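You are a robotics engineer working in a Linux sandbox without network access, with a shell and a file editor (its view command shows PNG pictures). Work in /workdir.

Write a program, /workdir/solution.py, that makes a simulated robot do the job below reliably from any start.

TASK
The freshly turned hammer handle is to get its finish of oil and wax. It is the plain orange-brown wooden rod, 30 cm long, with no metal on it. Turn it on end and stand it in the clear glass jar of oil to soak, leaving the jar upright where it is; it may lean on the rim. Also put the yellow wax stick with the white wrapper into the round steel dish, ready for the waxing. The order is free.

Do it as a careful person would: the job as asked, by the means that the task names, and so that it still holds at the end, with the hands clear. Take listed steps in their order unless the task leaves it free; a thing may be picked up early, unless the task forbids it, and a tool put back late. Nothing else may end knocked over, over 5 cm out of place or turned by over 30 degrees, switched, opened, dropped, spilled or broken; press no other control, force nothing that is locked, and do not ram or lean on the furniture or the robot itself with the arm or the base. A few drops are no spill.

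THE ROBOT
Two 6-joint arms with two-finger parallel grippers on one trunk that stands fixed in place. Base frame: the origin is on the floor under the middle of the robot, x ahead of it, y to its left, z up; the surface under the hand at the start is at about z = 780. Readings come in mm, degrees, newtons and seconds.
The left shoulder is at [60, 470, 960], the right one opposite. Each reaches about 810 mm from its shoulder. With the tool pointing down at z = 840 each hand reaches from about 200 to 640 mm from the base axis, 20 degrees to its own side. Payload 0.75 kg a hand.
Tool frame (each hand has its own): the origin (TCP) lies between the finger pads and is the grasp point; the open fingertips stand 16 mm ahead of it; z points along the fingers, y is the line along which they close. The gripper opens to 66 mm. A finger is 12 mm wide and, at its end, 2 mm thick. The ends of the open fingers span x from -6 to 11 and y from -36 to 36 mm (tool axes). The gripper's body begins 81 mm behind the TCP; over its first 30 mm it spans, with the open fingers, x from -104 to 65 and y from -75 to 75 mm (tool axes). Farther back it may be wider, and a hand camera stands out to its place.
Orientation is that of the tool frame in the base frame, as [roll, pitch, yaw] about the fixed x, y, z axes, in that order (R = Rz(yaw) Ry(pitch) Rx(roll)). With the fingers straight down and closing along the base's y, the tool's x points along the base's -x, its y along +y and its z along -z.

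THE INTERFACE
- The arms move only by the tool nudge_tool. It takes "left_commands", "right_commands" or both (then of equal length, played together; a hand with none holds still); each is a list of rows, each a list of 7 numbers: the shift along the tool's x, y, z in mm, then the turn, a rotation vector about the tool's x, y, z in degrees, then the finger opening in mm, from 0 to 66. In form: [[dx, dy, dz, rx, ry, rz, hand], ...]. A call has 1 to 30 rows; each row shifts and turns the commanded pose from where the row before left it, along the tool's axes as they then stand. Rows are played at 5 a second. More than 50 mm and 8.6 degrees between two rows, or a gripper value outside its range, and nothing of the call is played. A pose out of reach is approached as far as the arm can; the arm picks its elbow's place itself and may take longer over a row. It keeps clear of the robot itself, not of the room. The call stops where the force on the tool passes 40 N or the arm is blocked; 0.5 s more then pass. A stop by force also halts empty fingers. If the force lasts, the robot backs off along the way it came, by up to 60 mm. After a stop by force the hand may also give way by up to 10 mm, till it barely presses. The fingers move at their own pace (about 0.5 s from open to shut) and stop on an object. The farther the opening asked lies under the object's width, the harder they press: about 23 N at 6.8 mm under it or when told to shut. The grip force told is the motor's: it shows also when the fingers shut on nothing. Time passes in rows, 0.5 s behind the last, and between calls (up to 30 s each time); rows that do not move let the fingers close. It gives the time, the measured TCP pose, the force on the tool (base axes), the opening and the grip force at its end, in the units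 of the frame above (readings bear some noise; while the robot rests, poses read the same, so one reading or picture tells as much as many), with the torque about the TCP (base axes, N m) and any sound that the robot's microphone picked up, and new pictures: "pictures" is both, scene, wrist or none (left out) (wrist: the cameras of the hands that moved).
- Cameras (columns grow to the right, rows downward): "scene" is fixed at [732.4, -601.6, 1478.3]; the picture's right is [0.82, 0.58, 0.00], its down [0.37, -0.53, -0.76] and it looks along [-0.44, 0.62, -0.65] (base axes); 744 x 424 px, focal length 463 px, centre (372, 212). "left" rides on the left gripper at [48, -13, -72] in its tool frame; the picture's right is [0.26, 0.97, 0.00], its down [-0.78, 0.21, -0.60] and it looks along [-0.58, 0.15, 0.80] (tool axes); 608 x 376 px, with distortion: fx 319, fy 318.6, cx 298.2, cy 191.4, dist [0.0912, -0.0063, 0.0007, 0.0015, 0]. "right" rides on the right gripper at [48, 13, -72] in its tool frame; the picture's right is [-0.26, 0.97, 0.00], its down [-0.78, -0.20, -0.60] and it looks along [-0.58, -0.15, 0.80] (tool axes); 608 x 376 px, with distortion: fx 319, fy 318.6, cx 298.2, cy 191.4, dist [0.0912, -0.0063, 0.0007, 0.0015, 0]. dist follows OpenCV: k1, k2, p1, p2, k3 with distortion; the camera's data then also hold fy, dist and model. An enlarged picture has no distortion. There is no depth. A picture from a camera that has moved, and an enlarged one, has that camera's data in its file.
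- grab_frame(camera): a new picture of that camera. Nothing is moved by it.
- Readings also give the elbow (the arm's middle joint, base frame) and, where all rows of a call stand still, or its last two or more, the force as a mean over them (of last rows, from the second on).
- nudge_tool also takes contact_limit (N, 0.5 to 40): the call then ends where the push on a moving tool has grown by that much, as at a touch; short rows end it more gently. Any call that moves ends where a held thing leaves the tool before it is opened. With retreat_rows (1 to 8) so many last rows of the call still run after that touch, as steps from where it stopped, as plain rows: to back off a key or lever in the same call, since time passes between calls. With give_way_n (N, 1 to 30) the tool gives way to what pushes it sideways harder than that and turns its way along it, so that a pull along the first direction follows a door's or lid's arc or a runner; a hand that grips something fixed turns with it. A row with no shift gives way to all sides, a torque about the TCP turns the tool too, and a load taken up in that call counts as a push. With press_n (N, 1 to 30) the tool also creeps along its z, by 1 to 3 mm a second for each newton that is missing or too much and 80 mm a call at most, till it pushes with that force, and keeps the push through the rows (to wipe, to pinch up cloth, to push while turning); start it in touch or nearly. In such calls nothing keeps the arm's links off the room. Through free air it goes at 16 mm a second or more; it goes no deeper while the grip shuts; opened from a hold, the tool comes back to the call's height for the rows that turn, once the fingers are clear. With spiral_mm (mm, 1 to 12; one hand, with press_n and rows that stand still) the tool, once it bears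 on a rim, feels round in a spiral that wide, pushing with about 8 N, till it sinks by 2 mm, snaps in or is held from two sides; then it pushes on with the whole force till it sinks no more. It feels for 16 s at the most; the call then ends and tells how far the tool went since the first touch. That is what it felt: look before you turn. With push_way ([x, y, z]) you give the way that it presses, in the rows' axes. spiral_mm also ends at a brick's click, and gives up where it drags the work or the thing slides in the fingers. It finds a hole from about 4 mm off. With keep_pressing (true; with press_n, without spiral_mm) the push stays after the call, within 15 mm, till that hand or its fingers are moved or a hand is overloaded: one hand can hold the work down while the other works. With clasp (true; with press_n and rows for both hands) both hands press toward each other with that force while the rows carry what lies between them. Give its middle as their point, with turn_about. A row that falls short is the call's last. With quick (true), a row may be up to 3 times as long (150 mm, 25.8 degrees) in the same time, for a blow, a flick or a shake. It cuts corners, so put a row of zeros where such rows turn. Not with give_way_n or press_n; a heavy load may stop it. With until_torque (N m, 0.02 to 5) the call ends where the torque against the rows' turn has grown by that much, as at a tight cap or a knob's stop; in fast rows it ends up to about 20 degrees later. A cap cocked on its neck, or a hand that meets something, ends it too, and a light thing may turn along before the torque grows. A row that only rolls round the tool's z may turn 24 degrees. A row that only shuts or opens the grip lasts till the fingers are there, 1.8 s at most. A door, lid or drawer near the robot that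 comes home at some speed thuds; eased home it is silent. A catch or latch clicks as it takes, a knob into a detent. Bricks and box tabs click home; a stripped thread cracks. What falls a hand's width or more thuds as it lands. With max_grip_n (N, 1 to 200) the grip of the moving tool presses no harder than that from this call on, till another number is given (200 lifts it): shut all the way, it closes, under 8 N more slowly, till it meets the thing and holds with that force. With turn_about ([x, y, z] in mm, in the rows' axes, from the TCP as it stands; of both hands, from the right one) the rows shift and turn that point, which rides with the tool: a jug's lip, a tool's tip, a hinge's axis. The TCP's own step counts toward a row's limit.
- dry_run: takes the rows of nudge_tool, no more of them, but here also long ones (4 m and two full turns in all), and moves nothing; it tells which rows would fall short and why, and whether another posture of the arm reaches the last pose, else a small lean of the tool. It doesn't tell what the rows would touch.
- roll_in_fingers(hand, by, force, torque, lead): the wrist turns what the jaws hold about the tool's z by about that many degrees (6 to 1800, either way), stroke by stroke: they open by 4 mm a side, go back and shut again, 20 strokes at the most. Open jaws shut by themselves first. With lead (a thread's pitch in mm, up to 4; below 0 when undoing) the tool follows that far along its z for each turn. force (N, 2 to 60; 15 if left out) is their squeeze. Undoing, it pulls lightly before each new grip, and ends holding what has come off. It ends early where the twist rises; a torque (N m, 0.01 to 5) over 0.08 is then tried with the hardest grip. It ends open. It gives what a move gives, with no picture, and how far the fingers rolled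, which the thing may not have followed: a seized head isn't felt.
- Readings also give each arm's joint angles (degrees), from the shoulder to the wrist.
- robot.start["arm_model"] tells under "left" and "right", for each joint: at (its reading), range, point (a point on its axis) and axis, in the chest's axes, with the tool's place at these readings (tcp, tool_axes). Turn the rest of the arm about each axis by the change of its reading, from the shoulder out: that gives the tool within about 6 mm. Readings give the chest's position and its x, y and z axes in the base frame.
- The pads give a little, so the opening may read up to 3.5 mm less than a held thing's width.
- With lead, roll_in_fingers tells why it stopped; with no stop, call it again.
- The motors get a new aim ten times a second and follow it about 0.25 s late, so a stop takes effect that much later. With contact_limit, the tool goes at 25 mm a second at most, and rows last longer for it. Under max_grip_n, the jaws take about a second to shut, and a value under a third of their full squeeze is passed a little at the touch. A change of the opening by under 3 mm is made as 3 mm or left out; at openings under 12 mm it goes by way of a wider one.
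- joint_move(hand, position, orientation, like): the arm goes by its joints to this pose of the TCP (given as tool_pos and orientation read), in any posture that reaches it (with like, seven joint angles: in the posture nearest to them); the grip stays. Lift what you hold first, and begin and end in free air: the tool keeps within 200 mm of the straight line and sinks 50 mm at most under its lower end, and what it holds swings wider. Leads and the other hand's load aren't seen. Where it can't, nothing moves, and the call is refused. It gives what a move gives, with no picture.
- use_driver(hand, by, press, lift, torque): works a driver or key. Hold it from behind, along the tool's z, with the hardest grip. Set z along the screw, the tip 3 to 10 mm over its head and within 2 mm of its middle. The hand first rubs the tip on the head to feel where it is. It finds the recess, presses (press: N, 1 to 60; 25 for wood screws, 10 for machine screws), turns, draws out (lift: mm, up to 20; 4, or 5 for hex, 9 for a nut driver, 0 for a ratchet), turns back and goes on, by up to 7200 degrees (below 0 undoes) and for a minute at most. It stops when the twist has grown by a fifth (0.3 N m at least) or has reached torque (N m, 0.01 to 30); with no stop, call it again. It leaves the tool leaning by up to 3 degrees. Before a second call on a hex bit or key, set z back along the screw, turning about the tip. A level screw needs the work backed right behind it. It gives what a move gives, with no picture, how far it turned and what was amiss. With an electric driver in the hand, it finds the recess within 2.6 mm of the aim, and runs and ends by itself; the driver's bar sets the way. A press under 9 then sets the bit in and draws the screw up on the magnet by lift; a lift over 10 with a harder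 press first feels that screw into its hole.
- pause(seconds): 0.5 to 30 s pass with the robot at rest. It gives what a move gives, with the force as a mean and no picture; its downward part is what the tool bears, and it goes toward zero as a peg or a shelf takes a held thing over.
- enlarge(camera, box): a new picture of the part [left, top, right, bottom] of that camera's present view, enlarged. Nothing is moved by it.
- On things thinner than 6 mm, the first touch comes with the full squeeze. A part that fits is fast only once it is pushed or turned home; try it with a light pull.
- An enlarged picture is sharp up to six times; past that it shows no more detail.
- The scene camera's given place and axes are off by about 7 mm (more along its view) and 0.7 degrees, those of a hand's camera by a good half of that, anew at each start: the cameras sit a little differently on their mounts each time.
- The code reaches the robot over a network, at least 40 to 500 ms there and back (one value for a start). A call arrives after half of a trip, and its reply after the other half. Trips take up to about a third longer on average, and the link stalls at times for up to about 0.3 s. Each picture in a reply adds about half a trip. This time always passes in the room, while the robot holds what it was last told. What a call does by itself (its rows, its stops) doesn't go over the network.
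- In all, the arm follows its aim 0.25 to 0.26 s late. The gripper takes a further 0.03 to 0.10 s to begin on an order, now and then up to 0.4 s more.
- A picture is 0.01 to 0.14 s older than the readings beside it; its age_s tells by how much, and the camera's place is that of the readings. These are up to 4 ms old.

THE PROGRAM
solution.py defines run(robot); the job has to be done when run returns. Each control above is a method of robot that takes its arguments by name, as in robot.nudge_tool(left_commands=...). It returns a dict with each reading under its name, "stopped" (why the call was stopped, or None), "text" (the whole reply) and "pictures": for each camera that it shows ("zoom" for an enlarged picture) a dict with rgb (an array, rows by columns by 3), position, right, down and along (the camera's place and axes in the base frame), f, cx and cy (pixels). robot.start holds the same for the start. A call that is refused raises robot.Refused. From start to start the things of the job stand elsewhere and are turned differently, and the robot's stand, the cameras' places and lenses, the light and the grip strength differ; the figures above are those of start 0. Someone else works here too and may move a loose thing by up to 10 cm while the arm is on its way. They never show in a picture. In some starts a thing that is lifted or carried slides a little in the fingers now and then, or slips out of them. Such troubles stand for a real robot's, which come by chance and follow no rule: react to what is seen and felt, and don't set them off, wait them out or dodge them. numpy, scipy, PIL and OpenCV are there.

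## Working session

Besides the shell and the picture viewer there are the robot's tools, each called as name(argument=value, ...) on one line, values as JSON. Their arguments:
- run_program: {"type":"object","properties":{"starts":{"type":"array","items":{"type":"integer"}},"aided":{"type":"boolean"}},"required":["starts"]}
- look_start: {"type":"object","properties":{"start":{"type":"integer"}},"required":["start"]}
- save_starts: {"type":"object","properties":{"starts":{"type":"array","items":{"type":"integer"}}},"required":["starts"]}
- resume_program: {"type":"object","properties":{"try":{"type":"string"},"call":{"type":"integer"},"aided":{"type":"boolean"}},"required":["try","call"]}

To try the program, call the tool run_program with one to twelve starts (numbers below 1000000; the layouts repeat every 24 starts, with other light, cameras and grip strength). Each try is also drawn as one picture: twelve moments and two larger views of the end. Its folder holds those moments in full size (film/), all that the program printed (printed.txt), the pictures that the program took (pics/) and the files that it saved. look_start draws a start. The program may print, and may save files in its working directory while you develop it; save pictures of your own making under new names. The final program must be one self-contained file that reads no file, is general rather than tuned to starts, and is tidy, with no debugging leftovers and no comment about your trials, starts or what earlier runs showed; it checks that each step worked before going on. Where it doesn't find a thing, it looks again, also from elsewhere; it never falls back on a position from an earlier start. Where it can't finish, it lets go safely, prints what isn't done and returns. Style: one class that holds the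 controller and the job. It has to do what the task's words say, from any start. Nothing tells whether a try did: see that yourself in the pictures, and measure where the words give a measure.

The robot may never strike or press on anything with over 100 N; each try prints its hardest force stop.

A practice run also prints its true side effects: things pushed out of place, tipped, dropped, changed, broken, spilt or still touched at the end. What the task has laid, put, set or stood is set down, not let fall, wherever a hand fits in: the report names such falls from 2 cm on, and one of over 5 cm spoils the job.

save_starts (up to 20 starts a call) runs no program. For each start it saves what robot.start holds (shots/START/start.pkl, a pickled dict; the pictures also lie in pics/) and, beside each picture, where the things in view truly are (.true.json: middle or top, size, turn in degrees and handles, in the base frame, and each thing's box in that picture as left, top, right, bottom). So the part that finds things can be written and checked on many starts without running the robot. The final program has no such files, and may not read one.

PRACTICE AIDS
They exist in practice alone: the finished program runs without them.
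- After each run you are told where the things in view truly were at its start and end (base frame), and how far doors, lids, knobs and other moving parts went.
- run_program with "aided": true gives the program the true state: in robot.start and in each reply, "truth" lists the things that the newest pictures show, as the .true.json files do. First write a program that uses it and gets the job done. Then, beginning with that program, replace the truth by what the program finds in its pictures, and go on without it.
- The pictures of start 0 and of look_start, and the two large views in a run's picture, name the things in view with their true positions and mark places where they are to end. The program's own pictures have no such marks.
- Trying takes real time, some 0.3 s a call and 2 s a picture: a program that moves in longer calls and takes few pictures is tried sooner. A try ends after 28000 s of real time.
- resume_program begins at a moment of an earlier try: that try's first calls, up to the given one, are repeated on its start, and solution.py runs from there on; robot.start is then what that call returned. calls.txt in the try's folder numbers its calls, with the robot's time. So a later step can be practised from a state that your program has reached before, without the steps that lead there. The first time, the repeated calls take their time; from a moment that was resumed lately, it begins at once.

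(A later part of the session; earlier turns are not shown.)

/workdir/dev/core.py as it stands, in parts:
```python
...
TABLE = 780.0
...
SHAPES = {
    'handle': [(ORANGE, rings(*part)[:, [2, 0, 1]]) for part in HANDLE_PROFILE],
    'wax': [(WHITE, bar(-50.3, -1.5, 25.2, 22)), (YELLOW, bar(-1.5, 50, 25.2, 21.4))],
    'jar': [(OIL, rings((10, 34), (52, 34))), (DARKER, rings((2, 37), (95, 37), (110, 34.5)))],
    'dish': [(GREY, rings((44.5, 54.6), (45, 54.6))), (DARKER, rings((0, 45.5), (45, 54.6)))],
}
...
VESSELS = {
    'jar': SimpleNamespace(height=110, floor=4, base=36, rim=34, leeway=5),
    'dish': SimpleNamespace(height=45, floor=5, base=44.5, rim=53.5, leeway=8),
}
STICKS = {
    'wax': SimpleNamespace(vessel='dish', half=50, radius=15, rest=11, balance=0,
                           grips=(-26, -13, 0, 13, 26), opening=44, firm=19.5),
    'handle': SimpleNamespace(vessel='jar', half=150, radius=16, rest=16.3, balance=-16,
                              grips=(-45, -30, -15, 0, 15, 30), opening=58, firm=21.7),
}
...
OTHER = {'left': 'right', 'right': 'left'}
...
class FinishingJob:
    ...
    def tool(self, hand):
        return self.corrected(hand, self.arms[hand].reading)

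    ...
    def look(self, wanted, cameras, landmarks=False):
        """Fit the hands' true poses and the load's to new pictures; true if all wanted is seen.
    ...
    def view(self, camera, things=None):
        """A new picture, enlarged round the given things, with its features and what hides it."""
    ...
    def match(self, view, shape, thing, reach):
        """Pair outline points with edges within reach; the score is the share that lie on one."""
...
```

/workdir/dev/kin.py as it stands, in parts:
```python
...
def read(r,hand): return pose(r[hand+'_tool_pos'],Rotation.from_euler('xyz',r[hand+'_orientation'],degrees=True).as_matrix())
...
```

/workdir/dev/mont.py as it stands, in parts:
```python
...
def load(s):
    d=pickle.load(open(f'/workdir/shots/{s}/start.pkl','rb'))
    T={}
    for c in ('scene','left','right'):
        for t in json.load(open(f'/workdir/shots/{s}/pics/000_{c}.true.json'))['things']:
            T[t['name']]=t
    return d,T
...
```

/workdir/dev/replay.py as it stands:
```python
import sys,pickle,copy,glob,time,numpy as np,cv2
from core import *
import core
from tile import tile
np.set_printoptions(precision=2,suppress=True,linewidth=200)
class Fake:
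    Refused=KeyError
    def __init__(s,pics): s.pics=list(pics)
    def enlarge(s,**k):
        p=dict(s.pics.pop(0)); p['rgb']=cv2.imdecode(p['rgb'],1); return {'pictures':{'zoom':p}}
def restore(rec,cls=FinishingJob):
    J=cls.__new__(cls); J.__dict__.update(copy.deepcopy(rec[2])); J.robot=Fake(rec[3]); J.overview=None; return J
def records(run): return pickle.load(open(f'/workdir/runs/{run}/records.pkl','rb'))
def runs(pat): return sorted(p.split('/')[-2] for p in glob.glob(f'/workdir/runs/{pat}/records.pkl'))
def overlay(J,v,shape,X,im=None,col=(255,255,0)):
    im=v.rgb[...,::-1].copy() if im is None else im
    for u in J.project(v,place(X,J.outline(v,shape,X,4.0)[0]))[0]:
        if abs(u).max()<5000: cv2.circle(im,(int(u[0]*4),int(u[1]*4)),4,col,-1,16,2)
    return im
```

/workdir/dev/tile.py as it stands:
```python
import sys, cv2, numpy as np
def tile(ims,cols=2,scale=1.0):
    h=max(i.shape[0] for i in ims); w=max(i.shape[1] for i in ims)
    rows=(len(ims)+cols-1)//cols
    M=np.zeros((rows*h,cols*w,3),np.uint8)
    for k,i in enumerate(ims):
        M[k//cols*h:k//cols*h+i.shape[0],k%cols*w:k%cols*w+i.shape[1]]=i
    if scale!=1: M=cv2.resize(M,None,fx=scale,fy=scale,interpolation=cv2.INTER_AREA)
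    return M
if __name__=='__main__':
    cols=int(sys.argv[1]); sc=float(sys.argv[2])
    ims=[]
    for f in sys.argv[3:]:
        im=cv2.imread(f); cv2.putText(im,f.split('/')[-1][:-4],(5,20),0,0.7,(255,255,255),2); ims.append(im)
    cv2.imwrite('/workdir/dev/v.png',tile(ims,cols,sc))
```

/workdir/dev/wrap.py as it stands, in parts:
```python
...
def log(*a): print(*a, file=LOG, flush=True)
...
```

View /workdir/dev/v.png

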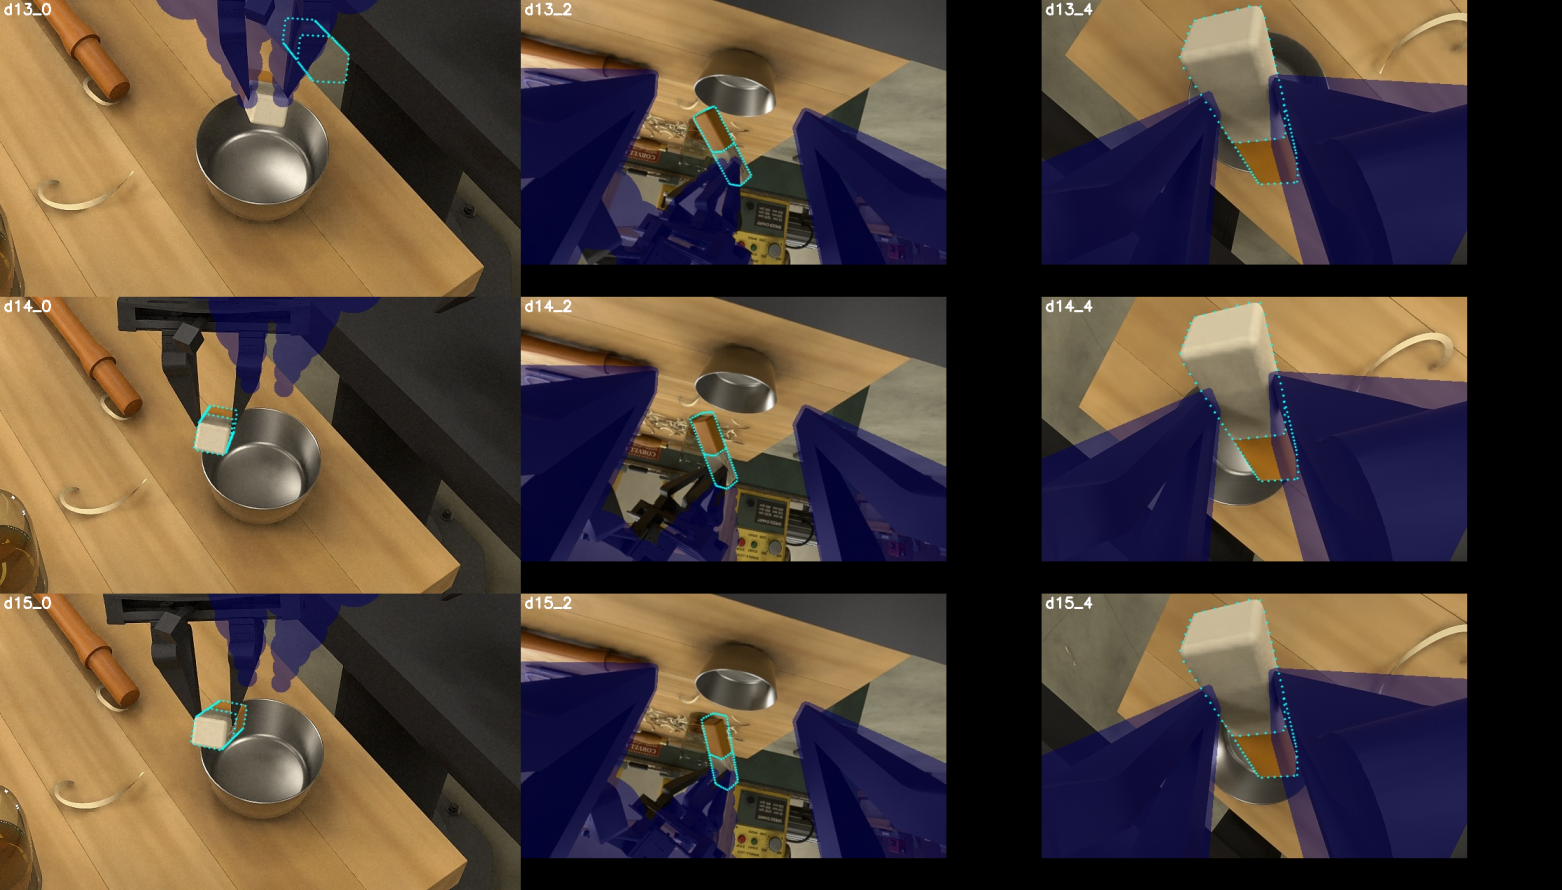

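```bash
cd /workdir/dev && cat > t_bias.py <<'E'
import re,glob,sys,numpy as np
np.set_printoptions(precision=1,suppress=True,linewidth=200)
rows=[]
for f in sorted(sum((glob.glob(f'/workdir/runs/{p}/log.txt') for p in sys.argv[1:]),[])):
    L=open(f).read().split('\n'); usual=None; n=0; prev=None
    for i,l in enumerate(L):
        if l.startswith('      bias'):
            v=np.array([float(x) for x in re.findall(r'-?\d+\.?\d*',l)]).reshape(2,2,3); n+=1
            if n==2: usual=v
            if n>2:
                head=L[i-1]; kind='pick' if 'True) ->' in head else ('handle' if "{'handle'" in head else 'wax' if "{'wax'" in head else 'vessel')
                for h in (0,1):
                    if abs(v[h]-prev[h]).max()>0.05:
                        cam="'%s'"%('left','right')[h]
                        cams=re.findall(r"\[('.*?)\]",head)[0].replace("'",'').split(', ')
                        role='watch' if len(cams)>1 and cams[1]==('left','right')[h] else 'own'
                        rows.append((f.split('/')[-2],head[:5],kind,role,v[h,0]-usual[h,0],v[h,1]-usual[h,1],v[h,0]-prev[h,0],v[h,1]))
            prev=v
for kind in ('pick','vessel','wax','handle'):
    for role in ('own','watch'):
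        R=[r for r in rows if r[2]==kind and r[3]==role]
        if not R: continue
        s=np.array([np.linalg.norm(r[4]) for r in R]); t=np.array([np.linalg.norm(r[5]) for r in R]); a=np.array([np.linalg.norm(r[7]) for r in R])
        print(kind,role,len(R),'shift',np.percentile(s,[50,90,99,100]),'twist',np.percentile(t,[50,90,99,100]),'abs',np.percentile(a,[50,90,99,100]))
        seen=set()
        for r in sorted(R,key=lambda r:-max(np.linalg.norm(r[4])/30,np.linalg.norm(r[5])/9)):
            if r[0] not in seen and len(seen)<5: seen.add(r[0]); print('     ',r[0],r[1],r[4],r[5])
E
python3 t_bias.py '02[5-9]_*' '03*'
```

```text
pick own 563 shift [ 6.6 13.4 19.  26.4] twist [2.4 5.  7.9 9.2] abs [ 4.   7.   9.4 10.7]
      037_start334 [10]  [ 0.7 -2.6 -8.1] [ 8.5 -3.2  1.4]
      027_start233 [10]  [ 0.4  4.5 -6.9] [ 3.3 -7.5  1.3]
      034_start153 [27]  [ 3.   7.1 -1.8] [-1.2 -7.4 -2.7]
      027_start238 [10]  [ -2.1 -11.5  -6.8] [ 6.9 -3.8  0.9]
      037_start338 [10]  [-20.3  12.7 -11.1] [-0.2 -3.2 -2. ]
vessel watch 179 shift [ 8.1 15.  32.9 37.3] twist [ 2.9  6.2  9.3 10.9] abs [ 3.3  6.2 10.1 10.8]
      034_start154 [23]  [-16.  -32.4  -9.4] [ 7.1 -2.3  6.6]
      034_start155 [22]  [17.7 19.8 23. ] [-4.5 -7.2 -6.8]
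      029_start131 [22]  [22.5 12.5 19.5] [-6.7 -4.2 -4.4]
      029_start113 [24]  [15.7  5.2 -0.5] [ 1.5 -4.  -7.8]
      027_start236 [44]  [-15.7 -24.7   0.4] [-3.  -2.4 -0.1]
wax own 255 shift [10.6 24.3 46.6 57.3] twist [ 4.9 14.4 76.5 90.8] abs [ 5.5 13.9 74.1 88.3]
      037_start339 [30]  [17.  14.2 23. ] [-87.2   1.9  25.1]
      028_start133 [17]  [  1.6 -19.7 -15.4] [ 9.4  0.3 35.1]
      029_start113 [15]  [12.  -4.2  4.2] [16.8  1.4  0.4]
      037_start333 [22]  [17.6 -2.3  6.5] [-13.   -8.4   1.4]
      028_start144 [16]  [-3.6 -6.3 -5.9] [-13.9  -1.7  -3.8]
wax watch 257 shift [11.2 18.3 30.8 32.4] twist [ 3.4  6.7 10.  12. ] abs [ 4.1  7.  10.7 11.5]
      036_start164 [26]  [-2.3 -3.8 -1.2] [ 1.9 -6.  10.2]
      025_start131 [15]  [ 7.1  9.4 -5.8] [-1.7 -8.1 -7.6]
      034_start155 [14]  [-4.2 30.9 -8.9] [-4.9  0.9 -3.8]
      028_start133 [29]  [10.  29.   3.9] [4.8 0.  6.8]
      029_start131 [13]  [  6.6  20.3 -11.5] [-5.9  2.  -6.1]
handle own 256 shift [13.6 28.5 42.1 43.9] twist [2.5 4.9 7.5 7.6] abs [ 4.2  7.7 10.  10.2]
      027_start237 [38]  [ 19.7 -39.2  -1.6] [ 1.2 -1.5  3.7]
      028_start137 [27]  [ 19.6 -36.1   8.6] [ 1.7 -2.5  6.3]
      025_start128 [24]  [-20.1  35.7   1.3] [-0.6 -1.7 -3.1]
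      036_start176 [25]  [-21.6  31.3  -3.9] [-0.4 -1.3 -4.5]
      028_start141 [27]  [ 25.3 -25.5  -0.4] [ 0.8 -0.7  2.6]
handle watch 260 shift [16.2 28.6 39.9 50.8] twist [ 4.5  8.8 15.8 17.6] abs [ 4.3  7.5 12.3 13.9]
      025_start131 [27]  [ 12.3  30.5 -10.9] [ -4.8 -15.1  -7.6]
      029_start131 [25]  [18.3 29.7 -4.1] [ -5.2 -13.   -7.3]
      029_start143 [43]  [-27.9  11.1 -41. ] [-1.3 -9.6  0.1]
      034_start155 [25]  [11.  35.2  8.3] [ -3.4 -11.   -6.7]
      034_start143 [25]  [-26.2  11.  -28.4] [-1.3 -6.9  0.7]
```

```bash
cd /workdir/runs/037_start336 && grep -n -B14 -A14 'stopped' log.txt | cut -c1-220 | head -70; ls /workdir/runs | cut -c1-3 | uniq -c | tr '\n' ' '
```

```text
25-      bias l [-2.5 -1.4  6.7] [ 0.8  2.4 -2.4] r [-4.5  7.4 -2.6] [-1.  -1.5 -4.6]
26-   #23 push r [ 14.3  15.5 -33.1] [0. 0. 0.] got [ 15.7  17.  -33.5] [ 0.4 -0.1 -0.1] F [-26.1 -20.7   2. ] gap 43.9 z 804.0
27-   #24 fingers r 0 -> 25.5 32.5
28-   #25 push r [-12.7   1.3  53.1] [-0.2  0.2  0.1] got [-13.3  -0.6  22.3] [-1.4  1.9 -0.1] F [17.5 13.4 -7.5] gap 25.1 z 827.5
29-   #26 push r [ 0.6  1.9 30.8] [ 1.2 -1.7  0.2] got [ 1.8  2.6 30.9] [ 0.9 -1.5  0. ] F [22.2 18.2 -4.7] gap 25.1 z 858.4
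30-PUT
31-[11] #29 refresh() -> False: s:h 0.98/0.96 s:h 0.67/0.89
32-   #29 fingers l 66.0 -> 66.0 0.0
33-   #30 swing l [ 85.2 -23.8 140.9 -31.   47.6  65.1] -> [-0.2 -2.2 -0.2  0.2  0.5 -0.2] at [156.  213.8 965.6] gap 66.0 t 41.3
34-[12] #32 look({'dish': 18}, ['scene', 'left'], False) -> True: s:d 0.05/0.08 l:d 0.93/1.00 l:d 0.15/1.00 l:d 0.10/0.84
35-      bias l [-8.6  3.1  3.3] [ 1.2  1.3 -3. ] r [-4.5  7.4 -2.6] [-1.  -1.5 -4.6]
36-      held [ 4.4 -0.  16.7] axis [93.8 -0.  34.6] rel [ 270.2 -172.    65.9] dir [35.2 93.6 -0.9]
37-   #33 swing r [ 39.4  52.5  35.   11.1  80.2 150.9] -> [-0.1  1.1  1.  -0.6 -0.6 -0. ] at [508.  -45.7 896.8] gap 25.1 t 44.7
38-   #34 swing r [ 48.9  42.7  46.   -1.6  76.5 105.2] -> [-0.1  0.9 -0.1  0.3  0.2  0.3] at [452.9 -16.5 942.2] gap 25.1 t 46.2
39:   #35 stopped: stopped (right hand): the force on the tool passed its limit at 40 N (the readings are fro
40:SETBACK RuntimeError('the right arm was stopped: stopped (right hand): the force on the tool passed its limit at 40 N (the readings are from after the stop); the commanded pose is now the measured one')
41-PUT
42-[13] #38 refresh() -> False: s:d 0.73/0.81 s:j 0.79/1.00 s:h 0.98/1.00 s:h 0.67/1.00
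43-   #38 fingers l 66.0 -> 66.0 0.0
44-   #39 swing l [ 95.5 -22.9 150.1 -50.7  44.7  91.7] -> [-0.6 -2.2 -0.4  0.7  0.2 -0.7] at [138.4 226.  935. ] gap 66.0 t 52.4
45-[14] #41 look({'dish': 18}, ['scene', 'left'], False) -> True: s:d 0.73/0.82 l:d 0.95/0.89 l:d 0.38/0.57 l:d 0.20/0.79
46-      bias l [-8.9  7.1  1.7] [ 1.2  1.7 -2.6] r [-4.5  7.4 -2.6] [-1.  -1.5 -4.6]
47-      held [ 4.4 -0.  16.7] axis [93.8 -0.  34.6] rel [  1.4  -0.  109.2] dir [-19.5 -70.3 -68.4]
48-[15] #44 look({'wax': 60, 'dish': 18}, ['scene', 'left', 'right'], False) -> True: s:w 0.75/0.66 s:d 0.74/0.81 l:w 0.95/0.78 l:d 0.96/0.92 r:w 0.68/0.43 r:d 0.67/0.28 r:d 0.24/0.39 r:d 0.14/0.18
49-      bias l [-9.   6.7 -1.8] [ 0.8  1.3 -2.3] r [-3.8  5.5  0. ] [ 8.1 -1.9 -1.5]
50-      held [ 7.9 -0.  21.3] axis [94. -0. 34.] rel [  4.6  -4.7 107.1] dir [-19.1 -70.8 -68. ]
51-      berth [-29.4 -63.  -71.9] cost [  2.5 144.6]
52-   #45 push r [-2.2  3.5  1.8] [ 5.4  5.4 -3.1] got [ -4.    2.6 -18. ] [ 3.6  6.  -3.1] F [15.6 34.8 -0.6] gap 25.1 z 890.6
53-   #46 push r [ 2.6  2.9 23.8] [ 0. -0. -0.] got [ 2.1  0.3 23.6] [0.  0.1 0.1] F [-3.6 -7.2 -9.1] gap 24.9 z 914.2
54-   #47 push r [0.5 2.6 0. ] [ 0. -0. -0.] got [ 1.9  3.8 14.5] [ 1.2 -0.5 -0.2] F [ -8.8 -21.9  -7.3] gap 24.9 z 928.7
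      1 003      10 004       3 005       1 006       6 007      12 008       1 009      12 011      12 012      12 018      12 019       1 020      12 021      12 022      12 023      12 024      12 025       1 026       8 027      12 028      12 029       1 030       1 031       1 032       1 033      12 034       1 035      12 036      12 037 
```

```bash
cd /workdir/runs && for p in $(ls | cut -c1-3 | uniq); do echo -n "$p:$(cat ${p}_*/log.txt 2>/dev/null | grep -c TRUE)/$(ls -d ${p}_*/records.pkl 2>/dev/null | wc -l) "; done; echo; ls ../dev; df -h /workdir | tail -1; cat ../dev/fault.py
```

```text
003:0/0 004:0/0 005:0/0 006:6/1 007:38/6 008:75/12 009:0/0 011:79/12 012:0/12 018:0/12 019:0/12 020:0/0 021:110/12 022:108/12 023:97/12 024:0/12 025:0/12 026:0/1 027:68/8 028:0/12 029:0/12 030:0/0 031:0/0 032:0/0 033:0/0 034:0/12 035:0/0 036:0/12 037:0/12 
an1.py
an2.py
an3.py
an4.py
an5.py
an6.py
an7.py
an8.py
an9.py
bias.pkl
build.sh
c1.pkl
c2.pkl
camerr.py
col.py
core.py
core_v1.py
core_v10.py
core_v2.py
core_v3.py
core_v4.py
core_v5.py
core_v6.py
core_v7.py
core_v8.py
core_v9.py
desc.py
e1.py
e10.py
e2.py
e3.py
e4.py
e5.py
e6.py
e7.py
e8.py
e9.py
ed.py
eq.py
ex.py
fault.py
fb.py
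fz.py
i1.pkl
i2.pkl
jar.pkl
jb.pkl
jb0.py
jb1.py
jb2.py
kin.py
lay.py
m0.png
m1.png
m2.png
m3.png
mont.py
o1.txt
o2.txt
p0.png
p1.png
p2.png
prof.py
replay.py
rl.pkl
rl.py
sw.py
t.py
t1.py
t10.py
t11.py
t12.py
t13.py
t14.py
t15.py
t16.py
t17.py
t2.py
t3.py
t4.py
t5.py
t6.py
t7.py
t8.py
t9.py
t_bare.py
t_bias.py
t_hue.py
t_hue2.py
t_lit.py
t_pile.py
t_pile2.py
tf.py
th.py
tile.py
tplan.py
tplan2.py
tr.py
tz.py
v.png
v2.png
vis.py
wrap.py
/dev/vda        252G   16G   66G  20% /


# ---- fault injection (practice only)
KINDS = ['drop-over']
class Faulty(Debug):
    blind_refresh = 0; blind_look = 0; fired = False; drop = None
    def setup(self):
        seed = int(abs(sum(self.robot.start['left_tool_pos']) * 1000 + self.robot.start['right_tool_pos'][0] * 77)) % 2**31
        self.rng = np.random.default_rng(seed)
        self.kind = KINDS[self.rng.integers(len(KINDS))]; self.victim = 'wax'
        print('FAULT', self.kind, self.victim); log('FAULT', self.kind, self.victim)
    def wrong(self, name):
        for _ in range(200):
            a = self.rng.uniform(0, 6.28); d = self.rng.uniform(30, 100) * np.array([np.cos(a), np.sin(a), 0])
            new = moved(self.things[name], d, UP * self.rng.uniform(-.4, .4) * (name in STICKS))
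            pts = self.stick_balls(name, new)[0] if name in STICKS else new[None, :3, 3]
            ok = 290 < new[0, 3] < 640 and new[1, 3] < 230
            for o, P in self.things.items():
                if o != name and not (self.load and self.load.name == o):
                    q = self.stick_balls(o, P)[0] if o in STICKS else P[None, :3, 3]
                    ok &= norm(pts[:, None, :2] - q[:, :2], axis=-1).min() > 30 + sum(55 if x in VESSELS else 16 for x in (o, name))
            if ok: break
        self.things[name] = new; self.fired = True; log('INJECT', name, d); print('INJECT', name, d.round())
    def refresh(self):
        if self.blind_refresh: self.blind_refresh -= 1; return False
        return super().refresh()
    def look(self, wanted, cameras, landmarks=False):
        if self.blind_look: self.blind_look -= 1; return True
        if self.drop == 'look' and self.load and self.load.name in wanted: self.let_slip()
        return super().look(wanted, cameras, landmarks)
    def pick(self, name):
        if not self.fired and name == self.victim and self.kind.startswith('stick'):
            self.wrong(name); self.blind_refresh = 1; self.blind_look = int(self.kind[-1]) - 1
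        return super().pick(name)
    def let_slip(self):
        self.drop = None; hand = self.load.hand; log('INJECT drop at', self.things[self.load.name][:3, 3]); print('INJECT drop at', self.things[self.load.name][:3, 3].round())
        self.robot.nudge_tool(**{f'{hand}_commands': [[0, 0, 0, 0, 0, 0, 45]] * 3})
        self.note(self.robot.nudge_tool(**{f'{hand}_commands': [[0, 0, 0, 0, 0, 0, 0]] * 4}), hand)
    def swing(self, hand, joints):
        r = super().swing(hand, joints)
        if self.drop == 'swing' and self.load and self.load.hand == hand: self.let_slip()
        return r
    def put(self):
        name = self.load.name
        if not self.fired and name == self.victim:
            if self.kind.startswith('vessel'):
                self.wrong(STICKS[name].vessel); self.blind_refresh = 1; self.blind_look = int(self.kind == 'vessel-late')
            elif self.kind == 'slide':
                d, a = self.rng.uniform(-15, 15), self.rng.choice([-1, 1]) * self.rng.uniform(10, 22); self.fired = True
                self.load.held = pose(rotation=turn('Y', a)) @ self.load.held @ pose([d, 0, 0]); print('INJECT slide', round(d), round(a))
            elif self.kind.startswith('drop'):
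                self.fired = True; self.drop = {'drop-route': 'swing', 'drop-over': 'look'}.get(self.kind)
                if not self.drop: self.let_slip()
        return super().put()
def run(robot):
    J = Faulty(Spy(robot)); t = time.time(); c = time.process_time(); J.setup()
    try: J.run()
    except Exception: log(traceback.format_exc()); print(traceback.format_exc()[-700:])
    log('END', J.robot.last['clock'], 'calls', J.robot.n, 'real', round(time.time() - t), 'cpu', round(time.process_time() - c))
    J.records[:] = [(m, a, {k: v for k, v in s.items() if k != 'rng'}, p, t) for m, a, s, p, t in J.records]
    pickle.dump(J.records, open('records.pkl', 'wb'))
```

```bash
cd /workdir/dev && cp core.py core_v11.py && cat rl.py; python3 - <<'E'
from replay import *
for run in ('011_start1','021_','023_','027_','037_start339'):
    r=runs(run+'*')[0]; R=records(r)
    k=[i for i,x in enumerate(R) if x[0]=='look' and 'wax' in x[1][0] and 'dish' in x[1][0]]
    print(r,k,list(R[k[0]][2]),list(vars(R[k[0]][2]['arms']['left'])), R[k[0]][4].get('wax'))
E
```

```text
# replay the looks of earlier runs with the present code and compare the outcome
from replay import *
from multiprocessing import Pool
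class D(FinishingJob):
    def spot(s,view,name,slack):
        f=super().spot(view,name,slack); colour,part=SHAPES[name][0]
        inner=[part.mean(0)+k*(part-part.mean(0)) for k in (.3,.55,.8)]
        px=s.project(view,place(f.pose,np.vstack(inner)))[0]; px=px[s.sample(view.clear[...,None],px,0,0)>0]
        s.L.append((view.camera,name,f.score,f.seen,s.sample(view.maps,px,colour,0).mean() if len(px) else 1)); return f
def one(r):
    R=records(r); out=[]
    for k,rec in enumerate(R[:-1]):
        if rec[0]!='look': continue
        J=restore(rec,D); J.L=[]; a=rec[1]
        if isinstance(a[0],list):
            wanted={n:(18 if n in VESSELS and len(a[0])==2 else a[2]) for n in a[0]}; a=(wanted,a[1],a[2]*a[3])
        ok=J.look(*a); T=rec[4]; e=np.nan
        if J.load and all(n in T for n in a[0]) and len(a[0])==2:
            n,v=a[0]; e=norm((J.things[n][:3,3]-J.things[v][:3,3]-np.array(T[n]['centre'])+T[v]['centre'])[:2])
        out.append((r,k,a[0],ok,J.L,e,J.load and J.load.name))
    return out
if __name__=='__main__':
    with Pool(2) as p: O=sum(p.map(one,sum((runs(x) for x in sys.argv[1:]),[])),[])
    pickle.dump(O,open('rl.pkl','wb'))
    F=lambda L:' '.join(f'{c[0]}:{n[0]} {s:.2f}/{se:.2f}/{f:.2f}' for c,n,s,se,f in L)
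    for r,k,w,ok,L,e,c in O:
        if (w and not ok) or e>6 or any(n in w and n!=c and s>.6 and se>.25 and f<.5 for _,n,s,se,f in L): print(r[4:],k,ok,f'{e:.0f}',F([l for l in L if l[1] in w]))
    print(len(O),'err',np.nanpercentile([o[5] for o in O],[50,90,100]))Traceback (most recent call last):
  File "<stdin>", line 3, in <module>
IndexError: list index out of range
```

```bash
cd /workdir/dev && python3 - <<'E'
from replay import *
for run in ('011_','012','018','019','021_','022','023_','027_','037_start339'):
    r=runs(run+'*')[0]; R=records(r)
    k=[i for i,x in enumerate(R) if x[0]=='look' and 'wax' in x[1][0] and 'dish' in x[1][0]]
    print(r,k,R[k[0]][1],list(R[k[0]][2]),list(vars(R[k[0]][2]['arms']['left'])), R[k[0]][4].get('wax'))
E
```

```text
011_start21 [12, 13, 14] (['wax', 'dish'], ['scene', 'left', 'right'], 60, False) ['dice', 'things', 'doubt', 'done', 'load', 'tries', 'arms', 'size', 'wood', 'lens', 'depth'] ['shift', 'twist', 'opening', 'way_out', 'reading', 'joints', 'gap', 'aim', 'shoulder', 'mount'] {'name': 'wax stick', 'centre': [346.0, 195.0, 891.0], 'size': [100.0, 25.0, 22.0], 'yaw': -92.0, 'tilt': 45, 'foot_top_z': [848.0, 934.0]}
012_start80 [12, 13, 15, 17, 18] (['wax', 'dish'], ['scene', 'left', 'right'], 60, False) ['dice', 'things', 'doubt', 'done', 'load', 'tries', 'arms', 'size', 'wood', 'lens', 'depth'] ['shift', 'twist', 'opening', 'way_out', 'reading', 'joints', 'gap', 'aim', 'shoulder', 'mount'] None
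018_start209 [13, 14, 15] ({'wax': 60, 'dish': 18}, ['scene', 'left', 'right'], 0) ['dice', 'things', 'doubt', 'done', 'load', 'tries', 'arms', 'size', 'wood', 'lens', 'depth'] ['shift', 'twist', 'opening', 'way_out', 'reading', 'joints', 'gap', 'aim', 'shoulder', 'mount'] None
019_start100 [13, 14] ({'wax': 60, 'dish': 18}, ['scene', 'left', 'right'], 0) ['dice', 'things', 'doubt', 'done', 'load', 'tries', 'arms', 'size', 'wood', 'lens', 'depth'] ['shift', 'twist', 'opening', 'way_out', 'reading', 'joints', 'gap', 'aim', 'shoulder', 'mount'] None
021_start200 [13, 16, 19, 30, 31, 32] ({'wax': 60, 'dish': 18}, ['scene', 'left', 'right'], 0) ['dice', 'things', 'doubt', 'done', 'load', 'tries', 'arms', 'size', 'wood', 'lens', 'kind', 'victim', 'depth'] ['shift', 'twist', 'opening', 'way_out', 'located', 'reading', 'joints', 'gap', 'aim', 'shoulder', 'mount'] {'name': 'wax stick', 'centre': [295.0, 189.0, 936.0], 'size': [100.0, 25.0, 22.0], 'yaw': 92.0, 'tilt': 35, 'foot_top_z': [897.0, 974.0]}
022_start200 [13, 14, 15] ({'wax': 60, 'dish': 18}, ['scene', 'left', 'right'], False) ['dice', 'things', 'doubt', 'done', 'load', 'tries', 'arms', 'size', 'wood', 'lens', 'kind', 'victim', 'depth'] ['shift', 'twist', 'opening', 'way_out', 'located', 'reading', 'joints', 'gap', 'aim', 'shoulder', 'mount'] {'name': 'wax stick', 'centre': [298.0, 175.0, 897.0], 'size': [100.0, 25.0, 22.0], 'yaw': -89.0, 'tilt': 44, 'foot_top_z': [854.0, 940.0]}
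023_start213 [13, 14, 15] ({'wax': 60, 'dish': 18}, ['scene', 'left', 'right'], False) ['dice', 'things', 'doubt', 'done', 'load', 'tries', 'arms', 'size', 'wood', 'lens', 'kind', 'victim', 'depth'] ['shift', 'twist', 'opening', 'way_out', 'located', 'reading', 'joints', 'gap', 'aim', 'shoulder', 'mount'] {'name': 'wax stick', 'centre': [344.0, 198.0, 914.0], 'size': [100.0, 25.0, 22.0], 'yaw': -92.0, 'tilt': 48, 'foot_top_z': [869.0, 959.0]}Traceback (most recent call last):
  File "<stdin>", line 5, in <module>
IndexError: list index out of range
```

```bash
cd /workdir/dev && cat > chain.py <<'E'
# chained replay of the looks with a load; usage: chain.py module tag stick runs...
import os; os.environ['OMP_NUM_THREADS']=os.environ['OPENBLAS_NUM_THREADS']='1'
import importlib
from replay import *
from multiprocessing import Pool
cv2.setNumThreads(1)
M=importlib.import_module(sys.argv[1]); TAG=sys.argv[2]; STICK=sys.argv[3]
class D(M.FinishingJob):
    def sightings(s,*a):
        r=super().sightings(*a); s.S=list(r); s.K=r; return r
def args(a):
    if isinstance(a[0],list): return {n:(18 if n in VESSELS else a[2]) for n in a[0]},a[1]
    return a[0],a[1]
def one(r):
    R=records(r); out=[]; J=None
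    if 'log.txt' and 'INJECT' in open(f'/workdir/runs/{r}/log.txt').read() and STICK=='x': return out
    for k,rec in enumerate(R):
        st=rec[2]; ld=st['load']
        if rec[0]!='look' or not ld or ld.name!=STICK or len(args(rec[1])[1])<2 or args(rec[1])[1][1]==ld.hand:
            if not ld: J=None
            continue
        w,cams=args(rec[1]); N=restore(rec,D); v=STICKS[STICK].vessel
        first=[x for x in R if x[0]!='look' and x[0]!='calibrate' and x[2]['arms']['right'].shift.any()]
        for h,a in N.arms.items():
            if not hasattr(a,'usual'): b=first[0][2]['arms'][h]; a.usual=(b.shift,b.twist)
            if not hasattr(a,'located'): a.located=J is not None and abs(a.joints-J.arms[h].joints).max()<25 and J.arms[h].located
        if J is not None:
            for h,a in N.arms.items():
                a.shift,a.twist=J.arms[h].shift,J.arms[h].twist
                a.located=a.located and J.arms[h].located
            N.load.held=J.load.held
            if R[k-1][0]=='look': N.things[v]=J.things[v]
            N.things[STICK]=N.tool(ld.hand)@N.load.held
        J=N; before=J.things[STICK].copy()
        if v not in J.things: continue
        ok=J.look(w,cams)
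        if STICK not in w: continue
        T=rec[4]; e=np.full(4,np.nan); X=J.things[STICK]
        if STICK in T and v in T:
            t=T[STICK]; d=X[:3,3]-J.things[v][:3,3]-(np.array(t['centre'])-[*T[v]['centre'][:2],TABLE])
            ti,ya=np.radians(t['tilt']),np.radians(t['yaw'])
            dirs=[np.array([np.cos(ti)*np.cos(ya),np.cos(ti)*np.sin(ya),s*np.sin(ti)]) for s in (1,-1)]
            e=np.r_[d,np.degrees(np.arccos(min(1,max(abs(X[:3,0]@u) for u in dirs))))]
        a=J.arms[ld.hand]; b=J.arms[OTHER[ld.hand]]
        sc=[(f.view.camera[0]+':'+n[0],f.score,f.seen,any(f is g for _,g in J.K),J.match(f.view,SHAPES[n],J.things[n],1.5).score) for n,f in J.S]
        out.append(dict(r=r,k=k,ok=ok,e=e,shift=a.shift-a.usual[0],twist=np.degrees(Rotation.from_matrix(a.twist).as_rotvec()),
            wshift=b.shift-b.usual[0],wtwist=np.degrees(Rotation.from_matrix(b.twist).as_rotvec()),sc=sc,rel=X[:3,3]-J.things[v][:3,3],dir=X[:3,0],jump=X[:3,3]-before[:3,3],held=J.load.held))
    return out
if __name__=='__main__':
    with Pool(2) as p: O=sum(p.map(one,sum((runs(x) for x in sys.argv[4:]),[]),1),[])
    pickle.dump(O,open(f'ch_{TAG}.pkl','wb'))
E
cat > chs.py <<'E'
import sys,pickle,numpy as np
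from numpy.linalg import norm
np.set_printoptions(precision=1,suppress=True,linewidth=220)
P=lambda x:np.nanpercentile(x,[50,90,98,100])
F=lambda o:f"{o['r']} [{o['k']}] {o['ok']} e{o['e']} sh{o['shift']} tw{o['twist']} "+' '.join(f"{'' if kept else '-'}{n} {s:.2f}/{se:.2f}>{af:.2f}" for n,s,se,kept,af in o['sc'])
for tag in [a for a in sys.argv[1:] if a!='-v']:
    O=pickle.load(open(f'ch_{tag}.pkl','rb')); G=[o for o in O if o['ok']]
    print(tag,len(O),'failed',len(O)-len(G),'exy',P([norm(o['e'][:2]) for o in G]),'ez',P([abs(o['e'][2]) for o in G]),'ang',P([o['e'][3] for o in G]))
    print('    shift',P([norm(o['shift']) for o in G]),'twist',P([norm(o['twist']) for o in G]),'wtwist',P([norm(o['wtwist']) for o in G]),'jump',P([norm(o['jump']) for o in G]),'agree',np.round(np.mean([sum(af*se for n,s,se,k,af in o['sc']) for o in G]),3))
    if '-v' in sys.argv:
        for o in O:
            if not o['ok'] or norm(o['e'][:3])>8 or norm(o['shift'])>32 or norm(o['twist'])>15: print('  ',F(o))
E
time python3 chain.py core_v11 base wax '011*' '012*' '018*' '019*' '02*' '03*' && python3 chs.py base -v | cut -c1-250
```

```text
Still running in the background as job /tmp/bash_jobs.1000/2ae935713615 (pid 12466).
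```

```bash
cat /tmp/bash_jobs.1000/2ae935713615/stdout /tmp/bash_jobs.1000/2ae935713615/stderr
```

```text
base 544 failed 5 exy [ 1.4  6.2 17.3 39.1] ez [ 1.6  6.7 36.8 42.6] ang [ 1.6  5.1 14.7 19.9]
    shift [10.5 23.4 30.6 57.2] twist [ 5.4 11.1 27.3 88.4] wtwist [ 4.   6.9 10.6 12.1] jump [ 3.1 11.5 19.7 57.6] agree 2.404
   011_start21 [14] True e[ 0.9 -4.1 40.8 19.9] sh[ 16.  -14.7   0.7] tw[ 2.1 -4.1  3.1] s:w 0.69/0.65>0.70 s:d 0.85/0.64>0.78 l:w 0.69/0.68>0.69 l:d 0.77/0.72>0.79 r:w 0.92/0.43>0.82 r:d 0.50/0.38>0.38
   011_start23 [14] True e[ 0.7  3.2 33.8  9.8] sh[-10.6  -2.6  -1.7] tw[ 4.7 -0.4 -3.2] s:w 0.72/0.38>0.71 s:d 0.80/0.57>0.71 l:w 0.90/0.68>0.88 l:d 0.94/0.72>0.95 r:w 0.61/0.60>0.60
   011_start33 [14] True e[-4.1 -7.1 38.4 16. ] sh[-4.6  7.4  4.2] tw[ -9.1  -2.3 -10.6] s:w 0.75/0.70>0.64 s:d 0.83/0.64>0.81 l:w 0.55/0.72>0.55 l:d 0.95/0.71>0.94 r:w 0.59/0.47>0.63 r:d 0.70/0.30>0.70
   011_start37 [14] True e[-0.6 -0.7 28.5  8.5] sh[-9.4 18.8 -6. ] tw[-1.5 -2.3 -9.9] s:w 0.65/0.26>0.72 s:d 0.84/0.52>0.83 l:w 0.73/0.58>0.72 l:d 0.94/0.65>0.93 r:w 0.60/0.40>0.51
   011_start43 [23] True e[ 0.6 -0.7 37.4  7. ] sh[ 0.4 -3.5 -1.8] tw[-1.   1.2  3.5] s:w 0.80/0.34>0.78 s:d 0.80/0.45>0.80 r:d 0.78/0.69>0.78 l:w 0.89/0.41>0.89 l:d 0.66/0.34>0.66
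   011_start47 [14] True e[ 0.4 -1.5 35.  10.2] sh[ -3.2 -11.    1.4] tw[ 3.6 -6.5 -6.7] s:w 0.55/0.73>0.54 s:d 0.69/0.67>0.67 l:w 0.65/0.45>0.59 l:d 0.88/0.63>0.87
   011_start6 [14] True e[-2.  -0.5 30.5  5.2] sh[ 2.4  1.1 -1. ] tw[ 2.2 -0.9  3.2] s:w 1.00/0.59>1.00 s:d 0.88/0.83>0.84 r:w 0.79/0.70>0.78 r:d 0.86/0.67>0.84 l:w 0.77/0.52>0.79 l:d 0.59/0.29>0.60
   011_start61 [15] True e[ 1.3 -0.3 32.3 10. ] sh[-9.3  6.  -4.3] tw[-3.6  3.3 -9.1] s:w 0.99/0.47>0.97 s:d 0.86/0.77>0.82 l:w 0.59/0.78>0.61 l:d 0.88/0.70>0.88 r:w 0.64/0.46>0.60 r:d 0.55/0.31>0.51
   011_start62 [14] True e[ 0.4 -1.4 28.3  5.3] sh[ 5.6 -7.5  0.6] tw[-3.8 -2.5  0.7] s:w 0.71/0.29>0.70 s:d 0.78/0.49>0.78 r:w 0.83/0.62>0.86 r:d 0.68/0.69>0.67 l:w 0.95/0.47>0.98 l:d 0.51/0.32>0.51
   011_start71 [14] True e[ 2.  -3.2 31.7 16.7] sh[-15.6   8.1  -4.1] tw[ 5.  -3.3 -3. ] s:w 0.60/0.56>0.59 s:d 0.81/0.56>0.75 l:w 0.62/0.72>0.68 l:d 0.85/0.76>0.85 r:w 0.57/0.45>0.51
   011_start72 [21] True e[-1.  -0.6 30.   5.5] sh[ 0.6  0.1 -5.7] tw[ 2.1 -2.1 -2.9] s:w 0.93/0.60>0.93 s:d 0.83/0.63>0.82 r:d 0.78/0.74>0.78 l:w 1.00/0.44>1.00 l:d 0.93/0.44>0.94
   011_start75 [14] True e[-1.3 -3.  42.6 18.5] sh[-3.8  2.8  1.7] tw[ 1.3  2.  -2.8] s:d 0.78/0.79>0.76 l:w 0.99/0.85>0.99 l:d 0.93/0.71>0.92 r:w 0.70/0.47>0.72 r:d 0.77/0.35>0.76
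   012_start81 [13] True e[nan nan nan nan] sh[-0.8  0.7 -4.9] tw[12.7 -6.9  5.2] s:w 0.55/0.39>0.54 s:d 0.89/0.45>0.89 l:w 0.79/0.73>0.82 l:d 0.92/0.75>0.91 r:w 0.69/0.40>0.67 r:d 0.63/0.31>0.39
   012_start89 [15] True e[nan nan nan nan] sh[11.6  1.9 -0.4] tw[17.5  0.6 -1.3] s:w 0.62/0.67>0.58 s:d 0.78/0.61>0.74 l:w 0.95/0.78>0.96 l:d 0.90/0.72>0.89 r:w 0.78/0.48>0.73 r:d 0.60/0.26>0.57
   021_start202 [27] True e[ 0.6 -8.1  3.4  2.1] sh[ -4.4 -12.1   0.7] tw[-2.7 -0.1 -3.5] r:w 0.88/0.58>0.88 r:d 0.61/1.00>0.61 l:w 0.82/0.39>0.82
   021_start208 [15] True e[ 0.4 -0.2  2.4  1.2] sh[ 13.7   5.6 -28.7] tw[0.6 1.4 0.7] s:w 0.65/0.26>0.61 s:d 0.83/0.72>0.84 l:w 0.49/0.34>0.56 l:d 0.88/0.75>0.88 r:w 0.64/0.47>0.50
   022_start202 [21] True e[-2.6 -4.7 -7.9  1.5] sh[-3.5 -1.  -8.8] tw[ 1.6  0.8 -2. ] s:w 0.95/0.39>0.93 s:d 0.86/0.74>0.83 r:d 0.68/0.59>0.67 l:w 1.00/0.41>1.00
   022_start202 [22] True e[ -4.3  -4.6 -10.6   0.9] sh[ -4.4  -2.  -10.8] tw[ 1.1  0.6 -1.6] s:w 0.93/0.38>0.91 s:d 0.84/0.75>0.80 r:d 0.70/0.69>0.71 l:w 1.00/0.41>1.00
   022_start206 [11] False e[82.9 17.5 -1.9  0.4] sh[ 6.9  9.9 -1.8] tw[-1.  -2.2  0.6] 
   022_start218 [11] False e[ 21.9 -60.7   6.7   2.6] sh[-11.3   4.4  -6.4] tw[ 3.  -3.1 -6.6] 
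   022_start219 [20] True e[6.7 4.6 3.9 8.3] sh[ 7.6 10.6  1.6] tw[-1.1 -6.6 -7.9] s:d 0.86/0.46>0.85 r:w 0.53/0.49>0.53 r:d 0.91/1.00>0.91 l:w 1.00/0.45>1.00
   022_start219 [21] True e[ 2.4  9.2 -1.7  4.1] sh[ 5.  11.  -2.3] tw[-2.5 -3.3 -6.3] s:d 0.85/0.43>0.84 r:w 0.57/0.73>0.59 r:d 0.90/0.79>0.90 l:w 0.93/0.45>0.93
   022_start219 [22] True e[ 2.9 10.5 -1.9  3.8] sh[ 5.1 12.7 -2.2] tw[-4.5 -2.7 -7. ] s:d 0.83/0.43>0.83 r:w 0.52/0.60>0.51 r:d 0.90/0.85>0.90 l:w 1.00/0.45>1.00
   022_start220 [11] False e[-44.6  -7.9   1.3   3.5] sh[-6.3 -0.1 -1.3] tw[ 4.  -0.6  1.6] 
   022_start220 [12] True e[-16.9   6.2   6.9   2.2] sh[20.  12.1  5.8] tw[ 7.1 -0.1  1.4] l:w 0.91/0.64>0.89 l:d 0.87/0.89>0.93 r:w 0.77/0.35>0.74
   022_start220 [13] True e[0.3 0.2 1.1 1.3] sh[33.1  7.   3.3] tw[1.4 0.4 0.1] l:w 0.59/0.60>0.83 l:d 0.87/0.70>0.89 r:w 0.74/0.35>0.81 r:d 0.49/0.34>0.52
   022_start220 [14] True e[-0.  -0.   1.1  2.1] sh[33.3  6.2  0.1] tw[ 2.4 -1.4 -0.6] l:w 0.85/0.69>0.85 l:d 0.91/0.68>0.91 r:w 0.81/0.35>0.83 r:d 0.58/0.30>0.57
   023_start220 [11] True e[-37.9  -7.    1.1   0.9] sh[-0.8  0.2  1.9] tw[ 1.3 -1.5  2. ] s:w 0.95/0.38>0.92 -l:w 0.97/0.72>0.25 l:d 0.93/0.93>0.95 r:w 0.86/0.35>0.89
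   023_start220 [12] True e[-38.5  -6.9   1.3   1. ] sh[-0.9 -0.3  0.8] tw[ 1.7 -2.   2.2] s:w 0.95/0.39>0.95 -l:w 0.81/0.71>0.40 l:d 0.95/0.93>0.95 r:w 0.86/0.35>0.86
   023_start220 [13] True e[-37.1  -6.3   2.1   1.5] sh[-1.5  0.4  0.7] tw[ 5.  -0.7  1.7] s:w 0.75/0.33>0.80 -l:w 0.85/0.75>0.12 l:d 0.88/0.62>0.88 r:w 0.86/0.35>0.83 -r:d 0.70/0.29>0.05
   027_start234 [30] True e[-3.7 -5.3 -7.2  2.9] sh[-4.9 -0.5  2.8] tw[-1.6  2.5  0.7] s:w 0.71/0.31>0.62 s:d 0.89/0.70>0.84 r:d 0.84/0.60>0.84 l:w 1.00/0.45>1.00
   027_start234 [31] True e[-3.5 -5.3 -8.6  1.9] sh[-5.2 -0.6  0.7] tw[-2.1  3.5  0.6] s:w 0.63/0.59>0.66 s:d 0.88/0.70>0.86 r:d 0.82/0.61>0.73 l:w 0.99/0.45>0.99
   027_start236 [31] True e[ -1.2 -14.6   5.6   4.9] sh[ 13.2 -26.6  -8. ] tw[-3.5 -0.7  2.4] s:d 0.86/0.38>0.85 r:w 0.55/0.64>0.51 r:d 0.87/0.51>0.85 l:w 0.67/0.41>0.58 l:d 0.69/0.30>0.66
   027_start236 [32] True e[ -1.5 -14.9   5.8   6.3] sh[ 13.8 -25.8  -8.4] tw[-2.6 -0.7  3.6] s:d 0.71/0.34>0.75 r:d 0.91/0.51>0.90 l:w 0.69/0.38>0.70
   028_start133 [16] True e[nan nan nan nan] sh[ -1.9 -15.  -15.9] tw[ 7.   1.4 22.8] s:d 0.81/0.72>0.81 l:w 0.68/0.75>0.62 l:d 0.96/0.74>0.96 r:w 0.77/0.34>0.77
   028_start133 [17] True e[nan nan nan nan] sh[  1.6 -19.6 -15.4] tw[11.8  0.3 30.3] s:d 0.79/0.72>0.79 l:w 0.61/0.79>0.60 l:d 0.96/0.71>0.95 r:w 0.83/0.43>0.84
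   028_start133 [19] True e[nan nan nan nan] sh[ -4.5  -6.5 -10.2] tw[ 6.5  0.8 17.5] s:d 0.84/0.76>0.82 l:w 0.59/0.82>0.63 l:d 0.96/0.72>0.95 r:w 0.69/0.48>0.68
   028_start133 [22] True e[nan nan nan nan] sh[  3.6 -19.1 -10.3] tw[ 7.4  1.9 25.9] s:d 0.82/0.75>0.83 l:w 0.97/0.78>0.89 l:d 0.95/1.00>0.95 r:w 0.81/0.34>0.89
   028_start133 [23] True e[nan nan nan nan] sh[  2.3 -19.5 -24.2] tw[ 6.7  0.4 23. ] s:d 0.83/0.72>0.79 l:w 0.94/0.78>0.94 l:d 0.95/1.00>0.95 r:w 0.67/0.35>0.48
   028_start133 [24] True e[nan nan nan nan] sh[  2.9 -17.7 -19.7] tw[ 0.7 -2.8 25.9] s:d 0.82/0.70>0.83 l:w 0.72/0.59>0.70 l:d 0.95/0.90>0.95 r:w 0.69/0.49>0.67
   028_start133 [25] True e[nan nan nan nan] sh[ -6.3 -18.  -19.5] tw[-1.6 -6.9 23.5] s:d 0.82/0.73>0.83 l:w 0.69/0.66>0.69 l:d 0.95/0.92>0.95 r:w 0.63/0.49>0.67
   028_start133 [28] True e[nan nan nan nan] sh[ -7.4 -22.9 -15.5] tw[ 8.4 -3.8 26.4] s:d 0.84/0.77>0.82 l:w 0.81/0.82>0.76 l:d 0.94/0.99>0.94 r:w 0.50/0.74>0.74
   028_start133 [29] True e[nan nan nan nan] sh[-14.1 -14.3 -15.9] tw[ 5.6 -3.8 15.9] s:w 0.53/0.26>0.43 s:d 0.82/0.76>0.82 l:d 0.91/0.71>0.92
   028_start133 [30] True e[nan nan nan nan] sh[-10.1  -7.4  -2.3] tw[ 4.8 -4.3 13.8] s:w 0.52/0.48>0.51 s:d 0.83/0.76>0.84 l:w 0.61/0.79>0.61 l:d 0.90/0.67>0.91 r:w 0.71/0.35>0.48
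   028_start133 [31] True e[nan nan nan nan] sh[-7.  -7.7 -0.9] tw[ 8.5 -3.8 14.5] s:d 0.83/0.75>0.83 l:w 0.64/0.76>0.64 l:d 0.92/0.73>0.92 r:w 0.85/0.47>0.69
   029_start113 [15] True e[nan nan nan nan] sh[12.  -4.1  4.2] tw[16.   3.  -1.7] s:w 0.50/0.78>0.50 s:d 0.88/0.54>0.89 l:w 0.98/0.80>0.97 l:d 0.87/0.73>0.88 r:w 0.77/0.44>0.78
   034_start154 [24] False e[nan nan nan nan] sh[ 5.8  0.7 -6.9] tw[-5.1 -1.2 -0.4] 
   036_start164 [24] False e[nan nan nan nan] sh[-2.5 -3.5 -1.5] tw[-0.  -3.3 11.5] s:d 0.89/0.67>0.91 r:d 0.89/0.77>0.88 l:d 0.65/0.26>0.63
   037_start339 [13] True e[nan nan nan nan] sh[-45.3  12.4  32.7] tw[-5.5 -2.5 -2.6] s:w 0.65/0.35>0.66 s:d 0.89/0.83>0.86 -l:w 0.98/0.79>0.23 l:d 0.91/0.90>0.91 r:w 0.93/0.54>0.92
   037_start339 [14] True e[nan nan nan nan] sh[-50.6   1.   13.8] tw[-12.4   0.8  -3.1] -s:w 0.74/1.00>0.00 s:d 0.90/0.81>0.87 l:w 0.69/0.89>0.55 l:d 0.91/0.98>0.91 r:w 0.92/0.55>0.92
   037_start339 [15] True e[nan nan nan nan] sh[-46.8   4.    8.3] tw[-22.4   3.5   2.3] -s:w 0.75/1.00>0.01 s:d 0.86/0.78>0.87 l:w 0.67/0.75>0.63 l:d 0.91/1.00>0.92 r:w 0.96/0.54>0.97
   037_start339 [16] True e[nan nan nan nan] sh[-43.7   9.9   8. ] tw[-38.    4.4   3.8] -s:w 0.75/1.00>0.00 s:d 0.85/0.68>0.83 l:w 0.82/0.65>0.70 l:d 0.91/0.98>0.92 r:w 0.92/0.55>0.92
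   037_start339 [19] True e[nan nan nan nan] sh[-5.7 13.2  2.2] tw[-37.8  -1.    9.3] s:w 0.85/0.92>0.54 s:d 0.84/0.62>0.81 l:w 0.87/0.68>0.91 l:d 0.92/0.89>0.93 r:w 0.87/0.55>0.87
   037_start339 [20] True e[nan nan nan nan] sh[-6.7 14.   1. ] tw[-43.9  -1.8  12.1] s:w 0.94/0.51>0.60 s:d 0.82/0.66>0.86 l:w 0.81/0.66>0.90 l:d 0.93/0.87>0.93 r:w 0.80/0.55>0.80
   037_start339 [21] True e[nan nan nan nan] sh[-9.1 17.9  2.4] tw[-55.2  -1.1  15.7] s:w 0.68/0.52>0.60 s:d 0.84/0.58>0.83 l:w 0.81/0.75>0.75 l:d 0.91/0.86>0.91 r:w 0.86/0.55>0.84
   037_start339 [24] True e[nan nan nan nan] sh[ 8.5 17.6 12.4] tw[-62.3   2.7  14.4] s:w 0.69/0.69>0.65 s:d 0.87/0.78>0.87 l:w 0.85/0.61>0.82 l:d 0.97/1.00>0.97 r:w 0.62/0.57>0.58
   037_start339 [25] True e[nan nan nan nan] sh[ 7.5 18.3 17.8] tw[-64.6   2.7  14.9] s:w 0.71/0.55>0.64 s:d 0.88/0.81>0.87 l:w 0.67/0.72>0.58 l:d 0.97/1.00>0.98 r:w 0.69/0.56>0.68
   037_start339 [26] True e[nan nan nan nan] sh[12.4 20.7 16. ] tw[-80.4   2.6  21.4] s:w 0.61/0.44>0.55 s:d 0.87/0.79>0.88 l:w 0.92/0.84>0.92 l:d 0.61/0.75>0.62 r:w 0.64/0.55>0.66
   037_start339 [27] True e[nan nan nan nan] sh[16.  21.7 19.4] tw[-80.3   1.8  21.5] s:w 0.92/0.50>0.58 s:d 0.87/0.50>0.84 l:w 0.81/0.88>0.80 l:d 0.76/0.75>0.74 r:w 0.67/0.55>0.64
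   037_start339 [30] True e[nan nan nan nan] sh[17.  14.2 23.1] tw[-85.1   1.1  23.7] s:w 1.00/0.62>0.67 s:d 0.87/0.77>0.84 l:w 0.84/0.84>0.84 l:d 0.94/0.92>0.94 r:w 0.79/0.55>0.78

real	13m47.919s
user	26m6.470s
sys	0m8.933s
```

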